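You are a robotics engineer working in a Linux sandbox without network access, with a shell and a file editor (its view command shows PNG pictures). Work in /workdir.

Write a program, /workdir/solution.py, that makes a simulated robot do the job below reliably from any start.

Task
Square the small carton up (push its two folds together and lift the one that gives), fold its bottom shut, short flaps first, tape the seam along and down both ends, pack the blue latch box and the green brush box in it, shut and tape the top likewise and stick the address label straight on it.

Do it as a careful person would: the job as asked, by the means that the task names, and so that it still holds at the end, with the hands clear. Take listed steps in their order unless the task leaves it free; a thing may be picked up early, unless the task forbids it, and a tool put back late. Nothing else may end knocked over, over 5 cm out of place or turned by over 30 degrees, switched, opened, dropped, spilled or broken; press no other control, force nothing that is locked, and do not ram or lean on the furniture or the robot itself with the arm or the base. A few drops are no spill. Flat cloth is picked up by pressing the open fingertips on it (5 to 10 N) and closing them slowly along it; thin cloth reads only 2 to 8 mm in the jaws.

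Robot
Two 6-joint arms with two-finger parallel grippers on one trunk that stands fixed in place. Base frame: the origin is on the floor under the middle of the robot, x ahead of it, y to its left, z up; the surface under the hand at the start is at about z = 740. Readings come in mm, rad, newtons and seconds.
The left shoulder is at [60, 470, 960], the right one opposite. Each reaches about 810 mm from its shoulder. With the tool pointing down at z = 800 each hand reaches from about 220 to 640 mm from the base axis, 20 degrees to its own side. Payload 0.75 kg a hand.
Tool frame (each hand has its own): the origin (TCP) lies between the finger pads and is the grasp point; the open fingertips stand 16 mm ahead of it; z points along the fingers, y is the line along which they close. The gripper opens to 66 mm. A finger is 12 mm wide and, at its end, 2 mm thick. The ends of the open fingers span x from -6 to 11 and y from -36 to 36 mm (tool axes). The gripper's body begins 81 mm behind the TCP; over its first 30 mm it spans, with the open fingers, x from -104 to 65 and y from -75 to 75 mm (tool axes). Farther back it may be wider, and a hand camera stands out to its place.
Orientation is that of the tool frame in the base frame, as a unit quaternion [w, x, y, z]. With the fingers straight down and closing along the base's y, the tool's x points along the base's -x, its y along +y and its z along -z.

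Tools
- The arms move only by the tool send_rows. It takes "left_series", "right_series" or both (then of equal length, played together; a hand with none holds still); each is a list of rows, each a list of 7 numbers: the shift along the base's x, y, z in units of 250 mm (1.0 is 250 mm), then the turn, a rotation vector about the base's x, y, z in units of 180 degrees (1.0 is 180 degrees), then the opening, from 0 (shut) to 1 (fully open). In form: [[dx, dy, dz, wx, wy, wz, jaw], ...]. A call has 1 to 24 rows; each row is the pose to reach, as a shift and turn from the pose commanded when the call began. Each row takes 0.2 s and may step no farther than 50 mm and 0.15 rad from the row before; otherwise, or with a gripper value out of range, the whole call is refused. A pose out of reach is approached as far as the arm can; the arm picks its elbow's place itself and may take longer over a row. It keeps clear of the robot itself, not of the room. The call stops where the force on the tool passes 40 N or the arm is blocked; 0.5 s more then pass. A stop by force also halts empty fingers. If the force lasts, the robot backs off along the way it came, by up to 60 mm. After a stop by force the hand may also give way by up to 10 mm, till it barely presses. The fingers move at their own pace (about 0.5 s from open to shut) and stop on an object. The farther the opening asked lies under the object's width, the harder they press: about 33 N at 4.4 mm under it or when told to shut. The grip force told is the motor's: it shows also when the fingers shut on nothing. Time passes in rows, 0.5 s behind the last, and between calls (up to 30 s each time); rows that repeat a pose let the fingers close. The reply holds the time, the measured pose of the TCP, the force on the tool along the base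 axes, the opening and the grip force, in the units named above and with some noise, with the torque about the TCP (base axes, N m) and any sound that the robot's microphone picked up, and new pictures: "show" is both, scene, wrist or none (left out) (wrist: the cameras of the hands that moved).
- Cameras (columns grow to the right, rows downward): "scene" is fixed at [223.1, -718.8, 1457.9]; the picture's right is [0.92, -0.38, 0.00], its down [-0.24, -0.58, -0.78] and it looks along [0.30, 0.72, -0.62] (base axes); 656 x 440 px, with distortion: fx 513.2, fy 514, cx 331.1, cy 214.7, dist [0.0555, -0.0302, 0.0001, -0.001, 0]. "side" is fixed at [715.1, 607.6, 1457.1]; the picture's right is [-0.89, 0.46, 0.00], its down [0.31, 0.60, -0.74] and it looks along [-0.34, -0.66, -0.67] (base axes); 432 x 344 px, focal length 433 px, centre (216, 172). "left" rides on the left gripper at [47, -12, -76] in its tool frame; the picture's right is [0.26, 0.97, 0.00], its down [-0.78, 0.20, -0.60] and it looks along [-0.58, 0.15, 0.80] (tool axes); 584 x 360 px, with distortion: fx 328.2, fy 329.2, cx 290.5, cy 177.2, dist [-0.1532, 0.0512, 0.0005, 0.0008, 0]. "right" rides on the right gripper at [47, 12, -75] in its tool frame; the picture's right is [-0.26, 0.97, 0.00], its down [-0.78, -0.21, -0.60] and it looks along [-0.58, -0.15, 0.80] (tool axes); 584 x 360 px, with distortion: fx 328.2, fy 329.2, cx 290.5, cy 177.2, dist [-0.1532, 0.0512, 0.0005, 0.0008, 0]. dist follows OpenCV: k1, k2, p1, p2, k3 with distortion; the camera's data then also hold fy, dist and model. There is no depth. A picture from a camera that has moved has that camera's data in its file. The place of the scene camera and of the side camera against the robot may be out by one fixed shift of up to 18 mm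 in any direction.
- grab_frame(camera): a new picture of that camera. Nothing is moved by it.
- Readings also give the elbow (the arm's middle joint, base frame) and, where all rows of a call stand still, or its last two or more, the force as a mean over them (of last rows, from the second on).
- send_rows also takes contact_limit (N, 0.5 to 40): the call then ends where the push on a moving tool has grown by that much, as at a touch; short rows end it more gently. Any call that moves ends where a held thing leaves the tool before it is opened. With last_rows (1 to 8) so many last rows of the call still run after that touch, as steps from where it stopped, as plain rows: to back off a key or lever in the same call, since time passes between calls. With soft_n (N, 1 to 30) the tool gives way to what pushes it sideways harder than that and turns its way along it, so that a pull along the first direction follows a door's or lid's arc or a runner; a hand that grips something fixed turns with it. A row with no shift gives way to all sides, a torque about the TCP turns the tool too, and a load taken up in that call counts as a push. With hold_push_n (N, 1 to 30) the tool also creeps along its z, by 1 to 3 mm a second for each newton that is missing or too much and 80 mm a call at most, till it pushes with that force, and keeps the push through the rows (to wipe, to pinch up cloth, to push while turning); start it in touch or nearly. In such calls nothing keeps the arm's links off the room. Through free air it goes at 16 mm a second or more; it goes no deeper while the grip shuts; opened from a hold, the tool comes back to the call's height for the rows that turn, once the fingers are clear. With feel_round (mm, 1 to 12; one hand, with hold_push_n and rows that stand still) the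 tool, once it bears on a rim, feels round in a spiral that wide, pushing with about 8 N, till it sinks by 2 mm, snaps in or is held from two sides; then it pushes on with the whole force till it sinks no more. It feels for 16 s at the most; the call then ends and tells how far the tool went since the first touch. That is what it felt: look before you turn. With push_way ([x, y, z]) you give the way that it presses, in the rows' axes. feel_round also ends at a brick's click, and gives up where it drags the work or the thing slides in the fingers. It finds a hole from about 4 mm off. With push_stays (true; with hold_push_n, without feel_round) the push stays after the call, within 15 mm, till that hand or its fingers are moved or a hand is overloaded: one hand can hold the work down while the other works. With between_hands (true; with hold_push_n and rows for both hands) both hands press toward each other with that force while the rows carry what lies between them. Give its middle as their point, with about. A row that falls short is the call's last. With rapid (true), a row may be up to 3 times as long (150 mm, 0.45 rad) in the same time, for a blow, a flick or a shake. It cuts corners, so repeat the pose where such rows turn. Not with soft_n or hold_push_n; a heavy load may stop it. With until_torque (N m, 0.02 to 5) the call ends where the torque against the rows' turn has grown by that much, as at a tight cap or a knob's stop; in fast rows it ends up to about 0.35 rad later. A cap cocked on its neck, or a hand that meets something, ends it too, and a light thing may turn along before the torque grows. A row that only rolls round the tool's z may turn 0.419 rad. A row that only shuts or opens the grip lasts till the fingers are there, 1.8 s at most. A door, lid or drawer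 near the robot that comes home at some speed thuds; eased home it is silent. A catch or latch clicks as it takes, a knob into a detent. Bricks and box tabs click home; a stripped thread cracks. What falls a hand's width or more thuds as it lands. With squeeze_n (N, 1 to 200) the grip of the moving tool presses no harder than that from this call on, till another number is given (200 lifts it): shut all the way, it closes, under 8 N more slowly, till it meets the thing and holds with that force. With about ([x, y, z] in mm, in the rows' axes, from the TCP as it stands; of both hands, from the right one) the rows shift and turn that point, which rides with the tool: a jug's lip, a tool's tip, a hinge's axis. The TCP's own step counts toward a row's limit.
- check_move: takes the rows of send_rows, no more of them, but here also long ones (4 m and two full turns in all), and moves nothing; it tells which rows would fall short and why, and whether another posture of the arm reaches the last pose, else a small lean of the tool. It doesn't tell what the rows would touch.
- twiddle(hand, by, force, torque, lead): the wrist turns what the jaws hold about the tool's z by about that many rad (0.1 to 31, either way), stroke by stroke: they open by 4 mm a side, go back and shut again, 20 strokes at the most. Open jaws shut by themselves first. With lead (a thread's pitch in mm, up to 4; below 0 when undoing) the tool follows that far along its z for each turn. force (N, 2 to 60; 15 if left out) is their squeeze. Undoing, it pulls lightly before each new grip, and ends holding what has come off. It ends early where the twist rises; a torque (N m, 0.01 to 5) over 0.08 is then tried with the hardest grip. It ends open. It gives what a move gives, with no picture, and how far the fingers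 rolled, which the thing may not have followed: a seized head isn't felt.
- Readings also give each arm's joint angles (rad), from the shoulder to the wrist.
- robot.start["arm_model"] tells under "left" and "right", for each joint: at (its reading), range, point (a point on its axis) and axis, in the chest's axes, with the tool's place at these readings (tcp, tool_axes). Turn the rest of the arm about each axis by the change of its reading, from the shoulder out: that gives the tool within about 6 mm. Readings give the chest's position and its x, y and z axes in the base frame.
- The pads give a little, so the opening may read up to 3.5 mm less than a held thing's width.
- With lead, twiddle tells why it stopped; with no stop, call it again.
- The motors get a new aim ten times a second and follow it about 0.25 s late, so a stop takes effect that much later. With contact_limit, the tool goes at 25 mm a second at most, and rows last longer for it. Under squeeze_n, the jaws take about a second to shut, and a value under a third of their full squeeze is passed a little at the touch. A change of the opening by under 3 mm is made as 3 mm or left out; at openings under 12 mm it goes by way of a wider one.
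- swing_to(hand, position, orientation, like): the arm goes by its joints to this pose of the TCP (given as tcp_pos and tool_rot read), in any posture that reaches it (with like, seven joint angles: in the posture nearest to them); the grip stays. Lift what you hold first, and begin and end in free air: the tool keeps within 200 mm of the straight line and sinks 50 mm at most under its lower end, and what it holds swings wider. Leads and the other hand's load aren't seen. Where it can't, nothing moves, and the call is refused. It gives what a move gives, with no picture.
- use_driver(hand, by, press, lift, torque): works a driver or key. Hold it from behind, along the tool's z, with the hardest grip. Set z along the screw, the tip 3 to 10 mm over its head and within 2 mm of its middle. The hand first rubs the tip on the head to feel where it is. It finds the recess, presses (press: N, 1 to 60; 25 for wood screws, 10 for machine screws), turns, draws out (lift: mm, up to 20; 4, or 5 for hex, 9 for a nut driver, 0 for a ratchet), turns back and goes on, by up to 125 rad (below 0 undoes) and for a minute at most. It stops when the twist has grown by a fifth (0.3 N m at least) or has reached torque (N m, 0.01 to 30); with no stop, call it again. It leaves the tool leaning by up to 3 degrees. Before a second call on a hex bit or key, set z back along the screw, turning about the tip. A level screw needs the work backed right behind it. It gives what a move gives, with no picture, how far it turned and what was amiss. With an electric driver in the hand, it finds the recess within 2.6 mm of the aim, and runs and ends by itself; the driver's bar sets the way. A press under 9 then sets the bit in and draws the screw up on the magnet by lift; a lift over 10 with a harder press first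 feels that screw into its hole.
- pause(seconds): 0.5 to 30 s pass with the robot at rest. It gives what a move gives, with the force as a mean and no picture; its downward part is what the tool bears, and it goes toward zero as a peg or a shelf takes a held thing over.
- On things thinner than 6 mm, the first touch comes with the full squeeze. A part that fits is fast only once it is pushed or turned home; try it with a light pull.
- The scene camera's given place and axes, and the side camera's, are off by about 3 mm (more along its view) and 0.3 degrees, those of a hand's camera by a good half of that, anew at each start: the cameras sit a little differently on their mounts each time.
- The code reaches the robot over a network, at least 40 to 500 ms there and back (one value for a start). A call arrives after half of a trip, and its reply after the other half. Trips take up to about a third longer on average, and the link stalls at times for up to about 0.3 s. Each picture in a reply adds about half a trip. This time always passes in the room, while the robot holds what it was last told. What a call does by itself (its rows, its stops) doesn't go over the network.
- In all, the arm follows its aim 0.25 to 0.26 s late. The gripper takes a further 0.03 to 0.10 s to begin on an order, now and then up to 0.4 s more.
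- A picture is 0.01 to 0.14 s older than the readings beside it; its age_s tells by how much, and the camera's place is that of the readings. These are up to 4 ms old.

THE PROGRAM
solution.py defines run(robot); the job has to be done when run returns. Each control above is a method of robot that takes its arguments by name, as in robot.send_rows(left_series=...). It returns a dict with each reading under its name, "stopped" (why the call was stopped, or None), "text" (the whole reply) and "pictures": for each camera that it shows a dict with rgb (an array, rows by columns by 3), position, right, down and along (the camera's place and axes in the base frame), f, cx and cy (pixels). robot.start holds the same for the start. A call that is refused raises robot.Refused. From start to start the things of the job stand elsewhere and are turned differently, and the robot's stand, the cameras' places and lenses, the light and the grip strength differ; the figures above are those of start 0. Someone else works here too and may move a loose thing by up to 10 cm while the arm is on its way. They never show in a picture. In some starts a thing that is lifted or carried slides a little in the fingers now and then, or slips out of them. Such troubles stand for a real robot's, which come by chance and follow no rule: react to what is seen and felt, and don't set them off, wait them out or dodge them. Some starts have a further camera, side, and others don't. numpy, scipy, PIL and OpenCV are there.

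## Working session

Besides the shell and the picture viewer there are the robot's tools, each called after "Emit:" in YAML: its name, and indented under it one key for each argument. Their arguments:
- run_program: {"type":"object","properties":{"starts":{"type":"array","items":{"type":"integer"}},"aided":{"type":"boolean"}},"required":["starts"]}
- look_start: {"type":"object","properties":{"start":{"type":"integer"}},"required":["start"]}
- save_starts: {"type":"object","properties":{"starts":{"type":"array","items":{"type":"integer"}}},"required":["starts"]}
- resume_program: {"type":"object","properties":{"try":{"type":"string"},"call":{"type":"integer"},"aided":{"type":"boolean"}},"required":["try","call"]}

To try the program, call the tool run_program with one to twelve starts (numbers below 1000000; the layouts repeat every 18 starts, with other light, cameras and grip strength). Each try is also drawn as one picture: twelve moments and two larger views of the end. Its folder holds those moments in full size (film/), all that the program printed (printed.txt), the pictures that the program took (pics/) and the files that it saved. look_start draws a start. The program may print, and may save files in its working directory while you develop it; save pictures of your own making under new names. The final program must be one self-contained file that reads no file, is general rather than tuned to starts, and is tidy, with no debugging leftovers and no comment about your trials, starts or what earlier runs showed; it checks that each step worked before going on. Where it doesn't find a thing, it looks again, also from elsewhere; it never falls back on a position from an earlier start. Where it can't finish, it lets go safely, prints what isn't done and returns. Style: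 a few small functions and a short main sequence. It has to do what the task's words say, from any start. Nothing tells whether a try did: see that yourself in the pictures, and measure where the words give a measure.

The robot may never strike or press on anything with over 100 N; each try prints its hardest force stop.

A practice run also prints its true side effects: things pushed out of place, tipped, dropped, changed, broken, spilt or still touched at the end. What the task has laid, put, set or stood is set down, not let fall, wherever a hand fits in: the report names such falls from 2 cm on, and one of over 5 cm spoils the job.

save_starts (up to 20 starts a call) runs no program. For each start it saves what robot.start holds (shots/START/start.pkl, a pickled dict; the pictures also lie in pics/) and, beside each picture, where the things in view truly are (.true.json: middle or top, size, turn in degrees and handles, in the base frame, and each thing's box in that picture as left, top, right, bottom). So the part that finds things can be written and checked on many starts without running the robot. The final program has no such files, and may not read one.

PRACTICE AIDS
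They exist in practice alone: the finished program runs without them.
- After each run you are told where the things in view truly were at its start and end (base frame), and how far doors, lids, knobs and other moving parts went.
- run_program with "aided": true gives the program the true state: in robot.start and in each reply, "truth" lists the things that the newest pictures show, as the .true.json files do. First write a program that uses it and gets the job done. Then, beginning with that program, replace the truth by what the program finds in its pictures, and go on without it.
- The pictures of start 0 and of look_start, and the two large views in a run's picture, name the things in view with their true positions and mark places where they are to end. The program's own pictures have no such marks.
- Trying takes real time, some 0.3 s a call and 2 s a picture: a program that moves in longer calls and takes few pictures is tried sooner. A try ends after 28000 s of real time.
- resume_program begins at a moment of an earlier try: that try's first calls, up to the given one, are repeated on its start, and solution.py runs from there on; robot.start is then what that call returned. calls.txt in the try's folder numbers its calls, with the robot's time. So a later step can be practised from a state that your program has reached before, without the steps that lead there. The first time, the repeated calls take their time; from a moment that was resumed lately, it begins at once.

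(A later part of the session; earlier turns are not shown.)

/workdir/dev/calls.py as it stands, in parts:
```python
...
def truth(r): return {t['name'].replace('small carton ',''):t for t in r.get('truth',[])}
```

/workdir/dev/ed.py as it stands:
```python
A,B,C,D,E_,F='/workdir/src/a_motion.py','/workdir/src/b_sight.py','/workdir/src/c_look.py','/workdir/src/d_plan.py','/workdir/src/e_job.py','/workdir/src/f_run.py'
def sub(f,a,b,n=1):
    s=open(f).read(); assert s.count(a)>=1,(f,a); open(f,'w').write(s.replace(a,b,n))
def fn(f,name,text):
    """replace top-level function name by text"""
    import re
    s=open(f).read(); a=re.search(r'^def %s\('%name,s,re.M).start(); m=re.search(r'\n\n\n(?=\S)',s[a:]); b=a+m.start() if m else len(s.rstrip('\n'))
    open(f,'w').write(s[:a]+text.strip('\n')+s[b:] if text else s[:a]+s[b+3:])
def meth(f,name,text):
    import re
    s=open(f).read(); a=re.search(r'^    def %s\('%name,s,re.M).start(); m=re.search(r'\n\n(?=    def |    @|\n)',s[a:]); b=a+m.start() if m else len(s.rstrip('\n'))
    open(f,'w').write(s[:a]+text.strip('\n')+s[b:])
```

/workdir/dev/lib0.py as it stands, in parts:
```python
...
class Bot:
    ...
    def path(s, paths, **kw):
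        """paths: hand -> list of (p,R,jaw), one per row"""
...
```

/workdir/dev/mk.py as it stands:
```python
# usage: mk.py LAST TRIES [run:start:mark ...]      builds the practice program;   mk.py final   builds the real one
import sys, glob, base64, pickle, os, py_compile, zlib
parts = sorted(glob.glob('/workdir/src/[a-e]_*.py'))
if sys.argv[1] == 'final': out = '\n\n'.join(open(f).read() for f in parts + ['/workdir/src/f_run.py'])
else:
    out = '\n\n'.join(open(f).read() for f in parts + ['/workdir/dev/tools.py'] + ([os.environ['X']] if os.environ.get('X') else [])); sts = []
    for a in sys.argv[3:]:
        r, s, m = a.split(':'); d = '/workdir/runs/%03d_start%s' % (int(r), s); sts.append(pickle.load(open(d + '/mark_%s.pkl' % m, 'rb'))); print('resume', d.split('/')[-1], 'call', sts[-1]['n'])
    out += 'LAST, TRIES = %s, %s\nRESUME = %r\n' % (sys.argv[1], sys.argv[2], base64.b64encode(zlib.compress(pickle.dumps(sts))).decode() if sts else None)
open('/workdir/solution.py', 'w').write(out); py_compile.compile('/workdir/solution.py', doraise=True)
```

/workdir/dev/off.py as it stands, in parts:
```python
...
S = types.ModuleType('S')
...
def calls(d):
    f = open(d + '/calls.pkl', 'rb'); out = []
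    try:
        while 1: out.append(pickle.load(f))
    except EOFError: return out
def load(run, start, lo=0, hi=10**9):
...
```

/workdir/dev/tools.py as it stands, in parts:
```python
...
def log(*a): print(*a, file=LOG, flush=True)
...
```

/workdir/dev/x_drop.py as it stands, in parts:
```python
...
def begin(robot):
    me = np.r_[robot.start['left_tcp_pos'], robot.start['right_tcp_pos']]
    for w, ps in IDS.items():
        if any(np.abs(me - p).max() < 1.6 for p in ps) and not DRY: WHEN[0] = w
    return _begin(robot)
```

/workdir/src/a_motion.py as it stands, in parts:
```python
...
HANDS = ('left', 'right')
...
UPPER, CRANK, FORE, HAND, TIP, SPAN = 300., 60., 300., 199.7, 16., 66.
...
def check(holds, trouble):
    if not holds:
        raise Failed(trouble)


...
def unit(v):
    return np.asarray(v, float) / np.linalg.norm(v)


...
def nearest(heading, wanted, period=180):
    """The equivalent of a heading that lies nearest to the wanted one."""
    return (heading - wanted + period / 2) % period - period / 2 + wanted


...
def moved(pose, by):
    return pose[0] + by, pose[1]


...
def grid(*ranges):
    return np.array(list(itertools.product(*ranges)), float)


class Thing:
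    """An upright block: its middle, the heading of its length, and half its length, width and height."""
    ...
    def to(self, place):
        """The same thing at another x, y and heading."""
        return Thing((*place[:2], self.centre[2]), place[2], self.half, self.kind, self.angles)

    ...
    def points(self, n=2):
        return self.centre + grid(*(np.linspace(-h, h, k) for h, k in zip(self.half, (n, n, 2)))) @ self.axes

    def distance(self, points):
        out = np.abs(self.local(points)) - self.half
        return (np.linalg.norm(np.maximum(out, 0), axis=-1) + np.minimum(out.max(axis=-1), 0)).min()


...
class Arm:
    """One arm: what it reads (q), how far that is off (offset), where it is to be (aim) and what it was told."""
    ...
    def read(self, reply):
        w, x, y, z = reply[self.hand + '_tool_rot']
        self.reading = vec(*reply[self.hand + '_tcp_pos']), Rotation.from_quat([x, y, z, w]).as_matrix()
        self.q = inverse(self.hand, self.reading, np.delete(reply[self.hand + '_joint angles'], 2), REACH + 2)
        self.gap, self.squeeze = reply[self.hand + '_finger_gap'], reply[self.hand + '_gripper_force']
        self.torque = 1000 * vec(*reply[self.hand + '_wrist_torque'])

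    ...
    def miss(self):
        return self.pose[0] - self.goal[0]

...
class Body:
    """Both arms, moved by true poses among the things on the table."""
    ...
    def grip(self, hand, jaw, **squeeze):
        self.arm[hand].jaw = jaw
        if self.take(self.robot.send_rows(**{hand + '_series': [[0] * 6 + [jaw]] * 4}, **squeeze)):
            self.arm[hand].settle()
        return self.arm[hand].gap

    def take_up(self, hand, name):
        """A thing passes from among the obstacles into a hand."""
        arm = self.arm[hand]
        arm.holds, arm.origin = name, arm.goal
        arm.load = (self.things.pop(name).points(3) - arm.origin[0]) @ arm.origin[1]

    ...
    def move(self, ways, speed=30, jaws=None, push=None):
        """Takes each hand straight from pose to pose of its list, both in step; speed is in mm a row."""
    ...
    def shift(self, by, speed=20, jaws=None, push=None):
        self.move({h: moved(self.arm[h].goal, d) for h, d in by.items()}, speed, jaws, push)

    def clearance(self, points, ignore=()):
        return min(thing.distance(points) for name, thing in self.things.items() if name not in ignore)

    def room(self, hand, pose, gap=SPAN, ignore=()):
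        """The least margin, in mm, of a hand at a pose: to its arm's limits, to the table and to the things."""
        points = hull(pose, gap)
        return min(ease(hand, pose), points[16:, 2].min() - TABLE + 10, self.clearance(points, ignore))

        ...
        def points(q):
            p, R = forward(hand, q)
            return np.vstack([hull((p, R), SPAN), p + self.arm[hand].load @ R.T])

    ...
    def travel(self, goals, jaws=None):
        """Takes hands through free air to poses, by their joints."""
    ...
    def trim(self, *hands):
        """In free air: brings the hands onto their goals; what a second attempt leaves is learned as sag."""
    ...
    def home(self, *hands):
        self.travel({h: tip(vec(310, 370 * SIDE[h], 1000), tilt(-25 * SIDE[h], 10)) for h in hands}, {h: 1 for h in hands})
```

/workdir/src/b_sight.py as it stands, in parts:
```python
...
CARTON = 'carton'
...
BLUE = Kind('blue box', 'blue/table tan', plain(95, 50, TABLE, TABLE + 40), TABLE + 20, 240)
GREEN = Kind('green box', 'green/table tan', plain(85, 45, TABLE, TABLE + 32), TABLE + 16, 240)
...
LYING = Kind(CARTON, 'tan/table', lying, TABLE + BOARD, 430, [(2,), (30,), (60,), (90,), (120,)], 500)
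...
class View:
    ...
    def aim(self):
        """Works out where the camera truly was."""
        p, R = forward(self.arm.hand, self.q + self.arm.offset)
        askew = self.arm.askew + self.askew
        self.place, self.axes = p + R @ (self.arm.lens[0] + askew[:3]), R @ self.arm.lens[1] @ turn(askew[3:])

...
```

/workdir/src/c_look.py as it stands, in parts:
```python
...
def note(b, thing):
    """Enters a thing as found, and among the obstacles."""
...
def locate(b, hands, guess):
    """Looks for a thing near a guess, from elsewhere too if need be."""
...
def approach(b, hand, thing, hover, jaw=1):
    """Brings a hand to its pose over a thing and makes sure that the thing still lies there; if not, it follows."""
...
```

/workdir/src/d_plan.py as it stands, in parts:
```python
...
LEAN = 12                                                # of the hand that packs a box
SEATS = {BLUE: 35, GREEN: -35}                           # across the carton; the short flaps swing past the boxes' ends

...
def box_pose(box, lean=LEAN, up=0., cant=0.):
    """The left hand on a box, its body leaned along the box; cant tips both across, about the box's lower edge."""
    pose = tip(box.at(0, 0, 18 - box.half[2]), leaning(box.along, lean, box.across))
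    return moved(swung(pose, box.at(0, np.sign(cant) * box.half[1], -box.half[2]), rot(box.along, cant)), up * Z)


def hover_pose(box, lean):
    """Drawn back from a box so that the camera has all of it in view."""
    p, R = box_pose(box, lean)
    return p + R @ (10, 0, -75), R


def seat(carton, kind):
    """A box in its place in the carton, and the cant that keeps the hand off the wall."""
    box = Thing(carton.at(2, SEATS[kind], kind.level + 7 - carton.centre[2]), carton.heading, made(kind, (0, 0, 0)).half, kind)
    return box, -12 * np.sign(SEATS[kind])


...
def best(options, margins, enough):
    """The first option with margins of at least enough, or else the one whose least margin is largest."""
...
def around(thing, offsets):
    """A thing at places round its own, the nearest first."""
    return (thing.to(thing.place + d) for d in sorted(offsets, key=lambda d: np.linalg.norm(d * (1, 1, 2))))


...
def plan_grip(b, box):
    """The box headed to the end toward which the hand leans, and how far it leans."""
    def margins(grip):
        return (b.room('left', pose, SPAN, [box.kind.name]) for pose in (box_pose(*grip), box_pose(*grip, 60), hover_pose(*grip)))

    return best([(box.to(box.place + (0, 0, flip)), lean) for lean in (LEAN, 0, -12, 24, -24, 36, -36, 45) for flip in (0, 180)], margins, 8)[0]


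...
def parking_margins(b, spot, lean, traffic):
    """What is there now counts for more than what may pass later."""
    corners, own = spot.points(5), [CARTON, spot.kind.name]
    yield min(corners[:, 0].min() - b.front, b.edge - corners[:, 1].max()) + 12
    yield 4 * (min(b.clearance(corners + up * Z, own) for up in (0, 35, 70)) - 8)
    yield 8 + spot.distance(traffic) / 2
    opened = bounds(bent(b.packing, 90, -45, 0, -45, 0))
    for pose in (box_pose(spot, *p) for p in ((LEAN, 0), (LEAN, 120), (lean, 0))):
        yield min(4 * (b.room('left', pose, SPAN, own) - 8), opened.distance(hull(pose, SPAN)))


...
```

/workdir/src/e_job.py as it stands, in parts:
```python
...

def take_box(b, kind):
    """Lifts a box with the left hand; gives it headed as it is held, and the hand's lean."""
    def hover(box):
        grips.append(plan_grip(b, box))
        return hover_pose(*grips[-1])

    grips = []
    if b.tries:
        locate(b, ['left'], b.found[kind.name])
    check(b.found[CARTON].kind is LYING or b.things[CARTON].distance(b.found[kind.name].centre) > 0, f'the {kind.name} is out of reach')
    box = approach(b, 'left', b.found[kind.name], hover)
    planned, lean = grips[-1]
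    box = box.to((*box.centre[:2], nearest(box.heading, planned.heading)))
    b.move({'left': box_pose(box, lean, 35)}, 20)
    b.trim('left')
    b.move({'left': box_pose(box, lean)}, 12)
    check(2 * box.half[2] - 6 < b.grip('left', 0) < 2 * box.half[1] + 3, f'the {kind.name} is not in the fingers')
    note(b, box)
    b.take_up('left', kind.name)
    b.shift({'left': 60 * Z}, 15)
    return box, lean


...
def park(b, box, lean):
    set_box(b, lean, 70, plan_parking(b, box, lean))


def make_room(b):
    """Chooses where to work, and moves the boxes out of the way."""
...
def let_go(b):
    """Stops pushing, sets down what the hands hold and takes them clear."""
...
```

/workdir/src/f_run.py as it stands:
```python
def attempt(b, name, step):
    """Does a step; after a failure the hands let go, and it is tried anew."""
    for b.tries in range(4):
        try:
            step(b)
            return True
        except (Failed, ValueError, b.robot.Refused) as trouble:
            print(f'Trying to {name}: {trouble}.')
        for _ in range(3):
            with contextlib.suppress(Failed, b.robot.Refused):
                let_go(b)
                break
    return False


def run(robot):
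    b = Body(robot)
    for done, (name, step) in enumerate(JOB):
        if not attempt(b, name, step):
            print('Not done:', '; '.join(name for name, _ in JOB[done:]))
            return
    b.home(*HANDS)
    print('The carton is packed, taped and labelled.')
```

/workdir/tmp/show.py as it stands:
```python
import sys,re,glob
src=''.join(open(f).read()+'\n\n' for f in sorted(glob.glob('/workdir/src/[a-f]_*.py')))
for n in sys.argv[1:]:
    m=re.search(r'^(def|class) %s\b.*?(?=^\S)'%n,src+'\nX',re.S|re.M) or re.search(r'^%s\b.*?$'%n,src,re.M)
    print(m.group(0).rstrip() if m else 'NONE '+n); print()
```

```bash
cd /workdir; python3 tmp/show.py tip leaning around drag plan_sliding plan_work raise_fold bounds; cat > tmp/g1.py <<'E'
import sys; sys.path.insert(0,'/workdir/dev')
from off import *
for f in ('e_job.py',): exec(compile(open('/workdir/src/'+f).read(), f, 'exec'), S.__dict__)
def body(path):
    st=pickle.load(open(path,'rb')); U=lambda d: S.Thing(**dict(d,kind=d['kind'] and getattr(S,d['kind'])))
    b=S.Body.__new__(S.Body); b.things,b.found=({k:U(d) for k,d in st[n].items()} for n in ('things','found')); b.__dict__.update(st['other']); b.__dict__.update({k:U(d) for k,d in st['places'].items()}); return b
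def margin(b,box):
    g=S.plan_grip(b,box); g=g if isinstance(g[0],S.Thing) else g[0]
    return round(min(b.room('left',p,66,[box.kind.name]) for p in (S.box_pose(*g),S.box_pose(*g,60),S.hover_pose(*g))),1), g[1]
if __name__=='__main__':
    b=body('runs/064_start145/mark_1.pkl'); box=b.found['blue box'].to((420.1,153,137.1)); print(margin(b,box), b.things['feeder'].place, b.things['label'].place, b.things['label'].half)
    for flip in (0,180):
        print([round(min(b.room('left',S.box_pose(box.to(box.place+(0,0,flip)),l,u),66,['blue box']) for u in (0,20,40,60))) for l in (12,0,-12,24,-24,36,-36,45)])
    for d in sorted(glob.glob('runs/06[014]_start*')):
        out=[]
        for m,ks in ((1,('blue box','green box')),(10,('blue box',)),(11,('green box',))):
            try: b=body(d+'/mark_%d.pkl'%m)
            except Exception: continue
            out+=[margin(b,b.found[k]) for k in ks]
        s=int(d.split('start')[1]); print(s, 'L%d'%(s%18), [(float(a),l) for a,l in out if a<10 or l!=12])
E
python3 tmp/g1.py
```

```text
def tip(point, R, local=TIP * Z):
    """The tool pose that puts the fingertips, or another point of the tool, at a point."""
    return point - R @ local, R

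def leaning(toward, lean, y):
    """The tool pointing down with its body leaned toward a direction, closing along y."""
    c, s, _ = flat(lean)
    return frame(-c * Z - s * toward, y)

def around(thing, offsets):
    """A thing at places round its own, the nearest first."""
    return (thing.to(thing.place + d) for d in sorted(offsets, key=lambda d: np.linalg.norm(d * (1, 1, 2))))

def drag(b):
    """Slides and turns the flat carton under the right fingertips to where both hands can work on it."""
    def pressing(there, up=9):
        return tip(there.at(75, 0, up), tilt(bearing(carton.centre - SHOULDER['right']) + there.heading - carton.heading, 0))

    for enough in (12, 10, 8, 6, 3, 0):
        carton = locate(b, ['right'], b.found[CARTON])
        margin = min(squaring_margins(b, carton))
        if carton.angles[0] > RISEN or margin > enough:
            return carton
        goal, reachable = plan_squaring(b, carton)
        if margin > reachable - 16 + enough:
            return carton
        way = [pressing(there) for there in plan_sliding(b, carton, goal)]
        b.travel({'right': pressing(carton, 50)})
        b.move({'right': way[0]}, 8, push={'right': -9 * Z})
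        for leg in zip(way, way[1:]):
            lag = 9 * flat(bearing(leg[1][0] - leg[0][0]))
            b.move({'right': [moved(pose, lag) for pose in leg]}, 8)
        b.shift({'right': 40 * Z}, 10, push={'right': 0 * Z})
        note(b, goal)
    raise Failed('the carton does not slide to where the hands can square it up')

def plan_sliding(b, carton, goal):
    """The flat carton's way to a goal: clear of the things, and long enough, for it turns only while it slides."""
    def margins(via):
        way = np.array([carton.place, via.place, goal.place])
        yield np.linalg.norm(np.diff(way[:, :2], axis=0), axis=1).sum() + 10 - 5 * abs(goal.heading - carton.heading)
        for there in map(carton.to, np.vstack(np.linspace(way[:2], way[1:], 5)[1:])):
            yield min(there.at(75)[0] - b.front - 50, b.clearance(there.centre + outline @ there.axes, [CARTON]))

    outline, middle = carton.local(bounds(carton).points(16)), carton.to((carton.place + goal.place) / 2)
    return carton, best(around(middle, grid(range(-60, 61, 12), range(-60, 61, 12), [0])), margins, 10)[0], goal

def plan_work(b):
    """Where the carton is best shut and taped, and where packed."""
    def margins(carton, poses, inset):
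        yield carton.centre[0] - b.front - inset
        yield b.clearance(footprint(carton), LOOSE)
        yield from (b.room(hand, pose, gap, LOOSE + (GUN.name,)) for hand, pose, gap in poses)
        yield from wall_margins(b, upright(carton), 120)

    hand, _ = plan_label(b)
    offsets = grid(range(-90, 91, 10), range(-120, 121, 10), range(-14, 15, 7))
    work, _ = best(around(made(INVERTED, (370, -65, 137), [90]), offsets), lambda c: margins(c, working_poses(c, hand), 80), 10)
    packing, _ = best(around(upright(work), offsets[offsets[:, 2] == 0]), lambda c: margins(c, packing_poses(c), 70), 20)
    return work, packing

def raise_fold(b, carton, higher):
    """Pushes the two folds together and lifts the one that gives, until the walls stand. False if it does not give."""
    def both(angle, out=0., up=0., left=0.):
        return {'left': stop_pose(carton, out, left), 'right': fold_pose(carton, angle, out, up)}

    def pushing(force, down=4):
        return {'left': force * carton.along - down * Z, 'right': -force * carton.along}

    start = carton.angles[0] if carton.angles[0] > RISEN else 2
    b.travel(both(start, 14, 70, 80), {'left': 0, 'right': 1})
    b.move(both(start, 12, 8, 15))
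    b.trim(*HANDS)
    if start == 2:
        b.move(both(0, 12, -BOARD), 5, push={'left': -4 * Z, 'right': -8 * Z})
        level = b.right.where(FOLD_FINGER)[2] + 8.7 + higher
        b.move(both(2, 6, level - TABLE - 8.7), 5, push=pushing(0))
        keep_level(b, level)
        b.shift({h: 6 * SIDE[h] * carton.along for h in HANDS}, 4, push=pushing(8))
        keep_level(b, level)
        b.shift({h: 0 * Z for h in HANDS}, push=pushing(20))
        keep_level(b, level)
        b.move(both(13), 4)
    else:
        b.move(both(start, 12, -8), 8)
        b.move(both(start, 0, -8), 4, push=pushing(4))
    for angle in range(30, 91, 15):
        if angle > start + 5:
            b.move(both(angle, 0, -4), 8, push=pushing(6))
        if angle == 45 and np.linalg.norm(b.right.where(FOLD_FINGER) - b.left.where()) > 362:
            b.move(both(2, 2, 0), 8, push=pushing(4))
            b.move(both(2, 20, 30, 30), push=pushing(0, 0))
            return False
    return True

def bounds(thing):
    solids = thing.kind.shape(*thing.angles)
    return Thing(placed(solids.min(axis=(0, 1)) + thing.half, *thing.place), thing.heading, thing.half)

(np.float64(2.5), 0) [504.3 241.8  19.5] [479.8 233.1  19.5] [57.  38.   0.2]
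[1, 2, -1, 1, -1, -33, -15, -8]
[-10, -10, -8, -11, -5, -15, -33, -31]
100 L10 []
102 L12 []
103 L13 [(9.4, -24)]
105 L15 []
107 L17 []
108 L0 []
92 L2 []
93 L3 []
94 L4 []
95 L5 []
96 L6 []
97 L7 []
110 L2 []
115 L7 []
120 L12 []
128 L2 []
145 L1 []
180 L0 []
182 L2 []
183 L3 []
184 L4 []
187 L7 []
189 L9 []
190 L10 []
192 L12 []
200 L2 []
205 L7 []
210 L12 []
```

```bash
cd /workdir; mkdir -p tmp/src_v1; cp src/*.py tmp/src_v1/; python3 - <<'E'
import sys; sys.path.insert(0,'/workdir/dev')
from ed import *
fn(D,'plan_grip','''def grip_margins(b, box, lean):
    poses = [box_pose(box, lean, up) for up in (0, 18, 38, 57)] + [hover_pose(box, lean)]
    return (b.room('left', pose, SPAN, [box.kind.name]) for pose in poses)


def ways_round(box):
    return [(box.to(box.place + (0, 0, flip)), lean) for lean in (LEAN, 0, -12, 24, -24, 36, -36, 45) for flip in (0, 180)]


def plan_grip(b, box):
    """The box headed to the end toward which the hand leans, and how far it leans."""
    return best(ways_round(box), lambda grip: grip_margins(b, *grip), 8)[0]


def table_margin(b, box):
    corners = box.points()
    return min(corners[:, 0].min() - b.front, b.edge - corners[:, 1].max()) + 12


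def plan_freeing(b, box):
    """How to press on a hemmed-in box, the nearest place to slide it to where the open hand has room, and that room."""
    def pressing(there, lean):
        return (b.room('left', lid_pose(there, lean, up), LID_GAP, own) for up in (0, 20, 40))

    def margins(spot):
        yield table_margin(b, spot)
        yield from grip_margins(b, spot, lean)
        for there in map(box.to, np.linspace(box.place, spot.place, 5)[1:]):
            yield 22 + 4 * min(b.clearance(there.points(9), own) - tightest, *pressing(there, lean))

    own = [box.kind.name]
    (box, lean), room = best(ways_round(box), lambda way: pressing(*way), 8)
    tightest = min(b.clearance(box.points(9), own), 6)
    spot, gained = best(around(box, grid(range(-80, 81, 10), range(-80, 81, 10), [0])), margins, 20)
    return box, lean, spot, min(gained, 22 + 8 * room)
''')
sub(D,"""    yield min(corners[:, 0].min() - b.front, b.edge - corners[:, 1].max()) + 12
    yield 4 *""","""    yield table_margin(b, spot)
    yield 4 *""")
sub(D,'''def seat(carton, kind):''','''def lid_pose(box, lean, up=0.):
    """The left fingertips on the middle of a box's top."""
    return box_pose(box, lean, 2 * box.half[2] - 18 + up)


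def seat(carton, kind):''')
sub(D,'''SEATS = {''','''LID_GAP = 14                                             # of the fingers that slide a box
SEATS = {''')
fn(E_,'take_box','''def free_box(b, box, room):
    """Slides a box under the left fingertips, if that gives the open hand more room than it has. False if not."""
    box, lean, spot, gained = plan_freeing(b, box)
    if gained < room + 5:
        return False
    b.travel({'left': lid_pose(box, lean, 70)}, {'left': LID_GAP / SPAN})
    b.trim('left')
    b.move({'left': lid_pose(box, lean)}, 8, push={'left': -8 * Z})
    b.move({'left': moved(lid_pose(spot, lean), 5 * unit(spot.centre - box.centre))}, 5)
    b.shift({'left': 70 * Z}, 10, push={'left': 0 * Z})
    locate(b, ['left'], spot)
    return True


def reach_box(b, kind):
    """Brings the open left hand over a box; gives the box headed as it will be held, and the hand's lean."""
    def hover(box):
        grips.append(plan_grip(b, box))
        return hover_pose(*grips[-1])

    grips = []
    box = approach(b, 'left', b.found[kind.name], hover)
    planned, lean = grips[-1]
    return box.to((*box.centre[:2], nearest(box.heading, planned.heading))), lean


def take_box(b, kind):
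    """Lifts a box with the left hand; gives it headed as it is held, and the hand's lean."""
    if b.tries:
        locate(b, ['left'], b.found[kind.name])
    check(b.found[CARTON].kind is LYING or b.things[CARTON].distance(b.found[kind.name].centre) > 0, f'the {kind.name} is out of reach')
    box, lean = reach_box(b, kind)
    for _ in range(2):
        room = min(grip_margins(b, box, lean))
        if room < 4 + 3 * b.tries and free_box(b, box, room):
            box, lean = reach_box(b, kind)
    b.move({'left': box_pose(box, lean, 35)}, 20)
    check(b.left.miss[2] < 12, f'something is in the way to the {kind.name}')
    b.trim('left')
    b.move({'left': box_pose(box, lean)}, 12)
    check(2 * box.half[2] - 6 < b.grip('left', 0) < 2 * box.half[1] + 3, f'the {kind.name} is not in the fingers')
    note(b, box)
    b.take_up('left', kind.name)
    b.shift({'left': 60 * Z}, 15)
    return box, lean
''')
E
diff tmp/src_v1/d_plan.py src/d_plan.py | head -30; python3 tmp/show.py Arm | head -75; cat > tmp/g2.py <<'E'
exec(open('/workdir/tmp/g1.py').read().split("if __name__")[0])
def old_plan(b,box):
    m=lambda g:(b.room('left',p,66,[box.kind.name]) for p in (S.box_pose(*g),S.box_pose(*g,60),S.hover_pose(*g)))
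    return S.best(S.ways_round(box),m,8)[0]
b=body('runs/064_start145/mark_1.pkl'); box=b.found['blue box'].to((420.1,153,137.1)); g=S.plan_grip(b,box); print(g[0].place,g[1],min(S.grip_margins(b,*g)))
t=time.time(); bx,lean,spot,gain=S.plan_freeing(b,g[0]); print(bx.place,lean,spot.place,gain,time.time()-t)
for d in sorted(glob.glob('runs/06[014]_start*')):
    out=[]
    for m,ks in ((1,('blue box','green box')),(10,('blue box',)),(11,('green box',))):
        try: b=body(d+'/mark_%d.pkl'%m)
        except Exception: continue
        for k in ks:
            g=S.plan_grip(b,b.found[k]); o=old_plan(b,b.found[k]); r=min(S.grip_margins(b,*g))
            if r<14 or g[1]!=o[1] or g[0].heading!=o[0].heading: out.append((m,k,round(float(r),1),g[1],o[1],g[0].heading==o[0].heading))
    s=int(d.split('start')[1])
    if out: print(s,'L%d'%(s%18),out)
E
python3 tmp/g2.py
```

```text
12a13
> LID_GAP = 14                                             # of the fingers that slide a box
152a154,158
> def lid_pose(box, lean, up=0.):
>     """The left fingertips on the middle of a box's top."""
>     return box_pose(box, lean, 2 * box.half[2] - 18 + up)
> 
> 
310a317,325
> def grip_margins(b, box, lean):
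>     poses = [box_pose(box, lean, up) for up in (0, 18, 38, 57)] + [hover_pose(box, lean)]
>     return (b.room('left', pose, SPAN, [box.kind.name]) for pose in poses)
> 
> 
> def ways_round(box):
>     return [(box.to(box.place + (0, 0, flip)), lean) for lean in (LEAN, 0, -12, 24, -24, 36, -36, 45) for flip in (0, 180)]
> 
> 
313,314c328,329
<     def margins(grip):
<         return (b.room('left', pose, SPAN, [box.kind.name]) for pose in (box_pose(*grip), box_pose(*grip, 60), hover_pose(*grip)))
---
>     return best(ways_round(box), lambda grip: grip_margins(b, *grip), 8)[0]
> 
316c331,351
<     return best([(box.to(box.place + (0, 0, flip)), lean) for lean in (LEAN, 0, -12, 24, -24, 36, -36, 45) for flip in (0, 180)], margins, 8)[0]
---
> def table_margin(b, box):
>     corners = box.points()
>     return min(corners[:, 0].min() - b.front, b.edge - corners[:, 1].max()) + 12
class Arm:
    """One arm: what it reads (q), how far that is off (offset), where it is to be (aim) and what it was told."""

    def __init__(self, hand, start):
        self.hand, self.offset, self.jaw, self.casts = hand, np.zeros(6), 1., []
        self.drop()
        self.read(start)
        self.settle()
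        (p, R), picture = self.reading, start['pictures'][hand]
        self.told = self.told[0], frame(-Z, R[:, 1])
        self.lens, self.askew = (R.T @ (picture['position'] - p), R.T @ axes_of(picture)), np.zeros(6)

    def read(self, reply):
        w, x, y, z = reply[self.hand + '_tool_rot']
        self.reading = vec(*reply[self.hand + '_tcp_pos']), Rotation.from_quat([x, y, z, w]).as_matrix()
        self.q = inverse(self.hand, self.reading, np.delete(reply[self.hand + '_joint angles'], 2), REACH + 2)
        self.gap, self.squeeze = reply[self.hand + '_finger_gap'], reply[self.hand + '_gripper_force']
        self.torque = 1000 * vec(*reply[self.hand + '_wrist_torque'])

    def drop(self):
        """The hand is empty: it pushes with its fingertips and has no load to bear or to keep clear of things."""
        self.holds, self.origin, self.load = None, None, np.zeros((0, 3))
        self.point, self.weight, self.mass = TIP * Z, 0., np.zeros(3)

    def settle(self):
        """After a stop, the robot counts from where the arm is."""
        self.told = forward(self.hand, self.q - droop(self.hand, self.q))
        self.aim, self.sag, self.push = self.q + self.offset, np.zeros(6), np.zeros(3)

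    @property
    def pose(self):
        return forward(self.hand, self.q + self.offset)

    @property
    def goal(self):
        return forward(self.hand, self.aim)

    @property
    def miss(self):
        return self.pose[0] - self.goal[0]

    def where(self, local=TIP * Z):
        p, R = self.pose
        return p + R @ local

    def commands(self, joints, push):
        """Poses to command for a run of true joint angles, leading each joint by its friction and its load."""
        poses, play, last = [], np.zeros(6), self.aim
        for q, force in zip(joints, np.linspace(self.push, push, len(joints) + 1)[1:]):
            play, last = np.clip(play + (q - last) / math.radians(0.15), -1, 1), q
            rest = q - self.offset + self.sag - droop(self.hand, q)
            rest += give(self.hand, q, force, self.point) + give(self.hand, q, self.weight * Z, self.mass)
            poses.append(forward(self.hand, rest + (LAG + 0.55 * droop(self.hand, q)) * play))
        self.push = push
        return poses + 2 * poses[-1:] + [forward(self.hand, rest)]

[420.1 153.  137.1] 12 1.8870297844520014
[420.1 153.  137.1] 12 [380.1 143.  137.1] 20 0.1729578971862793
103 L13 [(1, 'blue box', 9.4, -24, -24, np.True_), (10, 'blue box', 14.0, 12, 12, np.True_)]
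96 L6 [(1, 'blue box', 11.1, 12, 12, np.True_)]
```

```bash
cd /workdir; cat > tmp/mk70.py <<'E'
exec(open('/workdir/tmp/g1.py').read().split("if __name__")[0])
d='runs/064_start145'; st=pickle.load(open(d+'/mark_1.pkl','rb')); C=calls(d)
for h in S.HANDS:
    a=S.Arm.__new__(S.Arm); a.__dict__.update(st['arms'][h]); home=a.aim.copy()
    for n,k,r,x in C:
        if x and st['n']<x['n']<=70:
            assert not r.get('stopped')
            if h+'_series' in k:
                row=np.array(k[h+'_series'][-1]); a.told=(a.told[0]+250*row[:3], S.Rotation.from_rotvec(row[3:6]*np.pi).as_matrix()@a.told[1]); a.jaw=row[6]
            if 'left_tcp_pos' in r: a.read(r)
    print(h,a.miss,a.jaw,a.told[0],st['arms'][h]['told'][0]); st['arms'][h]=dict(a.__dict__)
st['n']=70; pickle.dump(st,open(d+'/mark_70.pkl','wb'))
E
python3 tmp/mk70.py; cat > dev/x_hem.py <<'E'
def tru(b, kind):
    t = b.robot.truth[{'blue box': 'blue latch box', 'green box': 'green brush box'}[kind.name]]; return t['centre'], t['yaw'], t.get('tilt')
def hem(b, kind, near):
    """slides the box to where no grip has room"""
    box = locate(b, ['left'], b.found[kind.name]); own = [kind.name]
    (box, lean), _ = best(ways_round(box), lambda w: [b.room('left', lid_pose(*w, 0), LID_GAP, own)], 8)
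    def margins(spot):
        yield table_margin(b, spot) - 20
        yield 16 - b.things[near].distance(spot.points(9))
        for there in map(box.to, np.linspace(box.place, spot.place, 7)[1:]):
            yield b.clearance(there.points(9), own) - 5
            yield min(b.room('left', lid_pose(there, lean, up), LID_GAP, own) for up in (0, 20, 40)) - 4
        yield 2 - min(grip_margins(b, *plan_grip(b, spot)))
    spot, m = best(around(box, grid(range(-200, 201, 6), range(-200, 201, 6), [0])), margins, 0)
    log('HEM', kind.name, near, box.place, '->', spot.place, m)
    if m < 0: return False
    b.travel({'left': lid_pose(box, lean, 70)}, {'left': LID_GAP / SPAN}); b.trim('left')
    b.move({'left': lid_pose(box, lean)}, 8, push={'left': -8 * Z})
    b.move({'left': moved(lid_pose(spot, lean), 5 * unit(spot.centre - box.centre))}, 5)
    b.shift({'left': 70 * Z}, 10, push={'left': 0 * Z}); locate(b, ['left'], spot); return True
def run(robot):
    b, first = begin(robot)
    try:
        b.tries = 1; make_room(b); log('ROOM MADE'); b.tries = 0
        for kind, near in ((GREEN, 'feeder'), (BLUE, 'feeder'), (GREEN, 'blue box'), (BLUE, 'green box')):
            try:
                if hem(b, kind, near): log('TAKE'); park(b, *take_box(b, kind)); log('PARKED')
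            except Failed as e: log('FAILED', e); let_go(b)
        b.home(*HANDS)
    except Exception: log(traceback.format_exc())
E
X=dev/x_hem.py python3 dev/mk.py 1 4 64:145:70
```

```text
left [ 7.2 -0.9 -1.6] 1.0 [ 315.2  369.6 1022.1] [ 307.7  371.1 1020.2]
right [-2.1 -3.5 -3.2] 1.0 [ 305.1 -375.5 1020.3] [ 307.7 -371.1 1020.2]
resume 064_start145 call 70
```

Emit:
resume_program:
  try: "064_start145"
  call: 70
  aided: true

```text
start 145: the program ran to its end; ended at 485 s after 111 calls; force stops 0; side effects: none; picture: runs/065_start145/film.png
truly, at the start (base frame, mm): small carton middle [438.0, -84.0, 742.0], turned -119.0 degrees; blue latch box middle [360.0, 152.0, 760.0], turned 55.0 degrees; small carton inside top [399.0, -62.0, 818.0], turned -119.0 degrees; green brush box middle [539.0, 93.0, 756.0], turned 82.0 degrees; address label middle [484.0, 229.0, 815.0], turned -72.0 degrees; small carton back wall middle [366.0, -215.0, 751.0], turned to 178.0 degrees (shut 90.0, open 0.0); small carton back bottom flap middle [288.0, -172.0, 751.0], turned to 0.0 degrees (shut 90.0, open 0.0); small carton back top flap middle [444.0, -258.0, 751.0], turned to 0.0 degrees (shut 90.0, open 0.0); small carton right bottom flap middle [275.0, -205.0, 744.0], turned to -0.0 degrees (shut 90.0, open 0.0); label feeder middle [509.0, 237.0, 777.0], turned -72.0 degrees; small carton left wall middle [455.0, -53.0, 748.0], turned to 2.0 degrees (shut 90.0, open 0.0); small carton front bottom flap middle [361.0, -41.0, 742.0], turned to 0.0 degrees (shut 90.0, open 0.0); small carton front top flap middle [516.0, -127.0, 742.0], turned to 0.0 degrees (shut 90.0, open 0.0); small carton left bottom flap middle [381.0,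 -12.0, 748.0], turned to 0.0 degrees (shut 90.0, open 0.0); small carton left top flap middle [530.0, -94.0, 748.0], turned to 0.0 degrees (shut 90.0, open 0.0); carton leaflet middle [750.0, -131.0, 873.0], turned -86.0 degrees
truly, at the end (base frame, mm): small carton middle [438.0, -84.0, 742.0], turned -119.0 degrees; blue latch box middle [352.0, 226.0, 760.0], turned 59.0 degrees; small carton inside top [399.0, -62.0, 818.0], turned -119.0 degrees; green brush box middle [635.0, 284.0, 756.0], turned 30.0 degrees; address label middle [484.0, 229.0, 815.0], turned -72.0 degrees; small carton right wall middle [349.0, -246.0, 744.0], turned to 2.0 degrees (shut 90.0, open 0.0); small carton right top flap middle [423.0, -287.0, 744.0], turned to -0.0 degrees (shut 90.0, open 0.0); small carton back wall middle [366.0, -215.0, 751.0], turned to 178.0 degrees (shut 90.0, open 0.0); small carton back top flap middle [444.0, -258.0, 751.0], turned to 0.0 degrees (shut 90.0, open 0.0); small carton right bottom flap middle [275.0, -205.0, 744.0], turned to -0.0 degrees (shut 90.0, open 0.0); small carton back bottom flap middle [288.0, -172.0, 751.0], turned to 0.0 degrees (shut 90.0, open 0.0); yellow tape gun middle [457.0, -512.0, 769.0], turned -6.0 degrees; label feeder middle [509.0, 237.0, 777.0], turned -72.0 degrees; small carton front top flap middle [516.0, -127.0, 742.0], turned to 0.0 degrees (shut 90.0, open 0.0); small carton front bottom flap middle [361.0, -41.0, 742.0], turned to 0.0 degrees (shut 90.0, open 0.0); small carton left wall middle [455.0, -53.0, 748.0], turned to 2.0 degrees (shut 90.0, open 0.0)
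truly, parts that move: small carton back wall turns from 90 (shut) to 0 (open) degrees: 178 at the start, 178 to 178 on the way, 178 at the end; small carton back bottom flap turns from 90 (shut) to 0 (open) degrees: 0 at the start, 0 to 0 on the way, 0 at the end; small carton back top flap turns from 90 (shut) to 0 (open) degrees: 0 at the start, 0 to 0 on the way, 0 at the end; small carton right bottom flap turns from 90 (shut) to 0 (open) degrees: -0 at the start, -0 to -0 on the way, -0 at the end; small carton left wall turns from 90 (shut) to 0 (open) degrees: 2 at the start, 2 to 2 on the way, 2 at the end; small carton front bottom flap turns from 90 (shut) to 0 (open) degrees: 0 at the start, 0 to 0 on the way, 0 at the end; small carton front top flap turns from 90 (shut) to 0 (open) degrees: 0 at the start, 0 to 0 on the way, 0 at the end; small carton left bottom flap turns from 90 (shut) to 0 (open) degrees: 0 at the start, 0 to 0 on the way, 0 at the end
```

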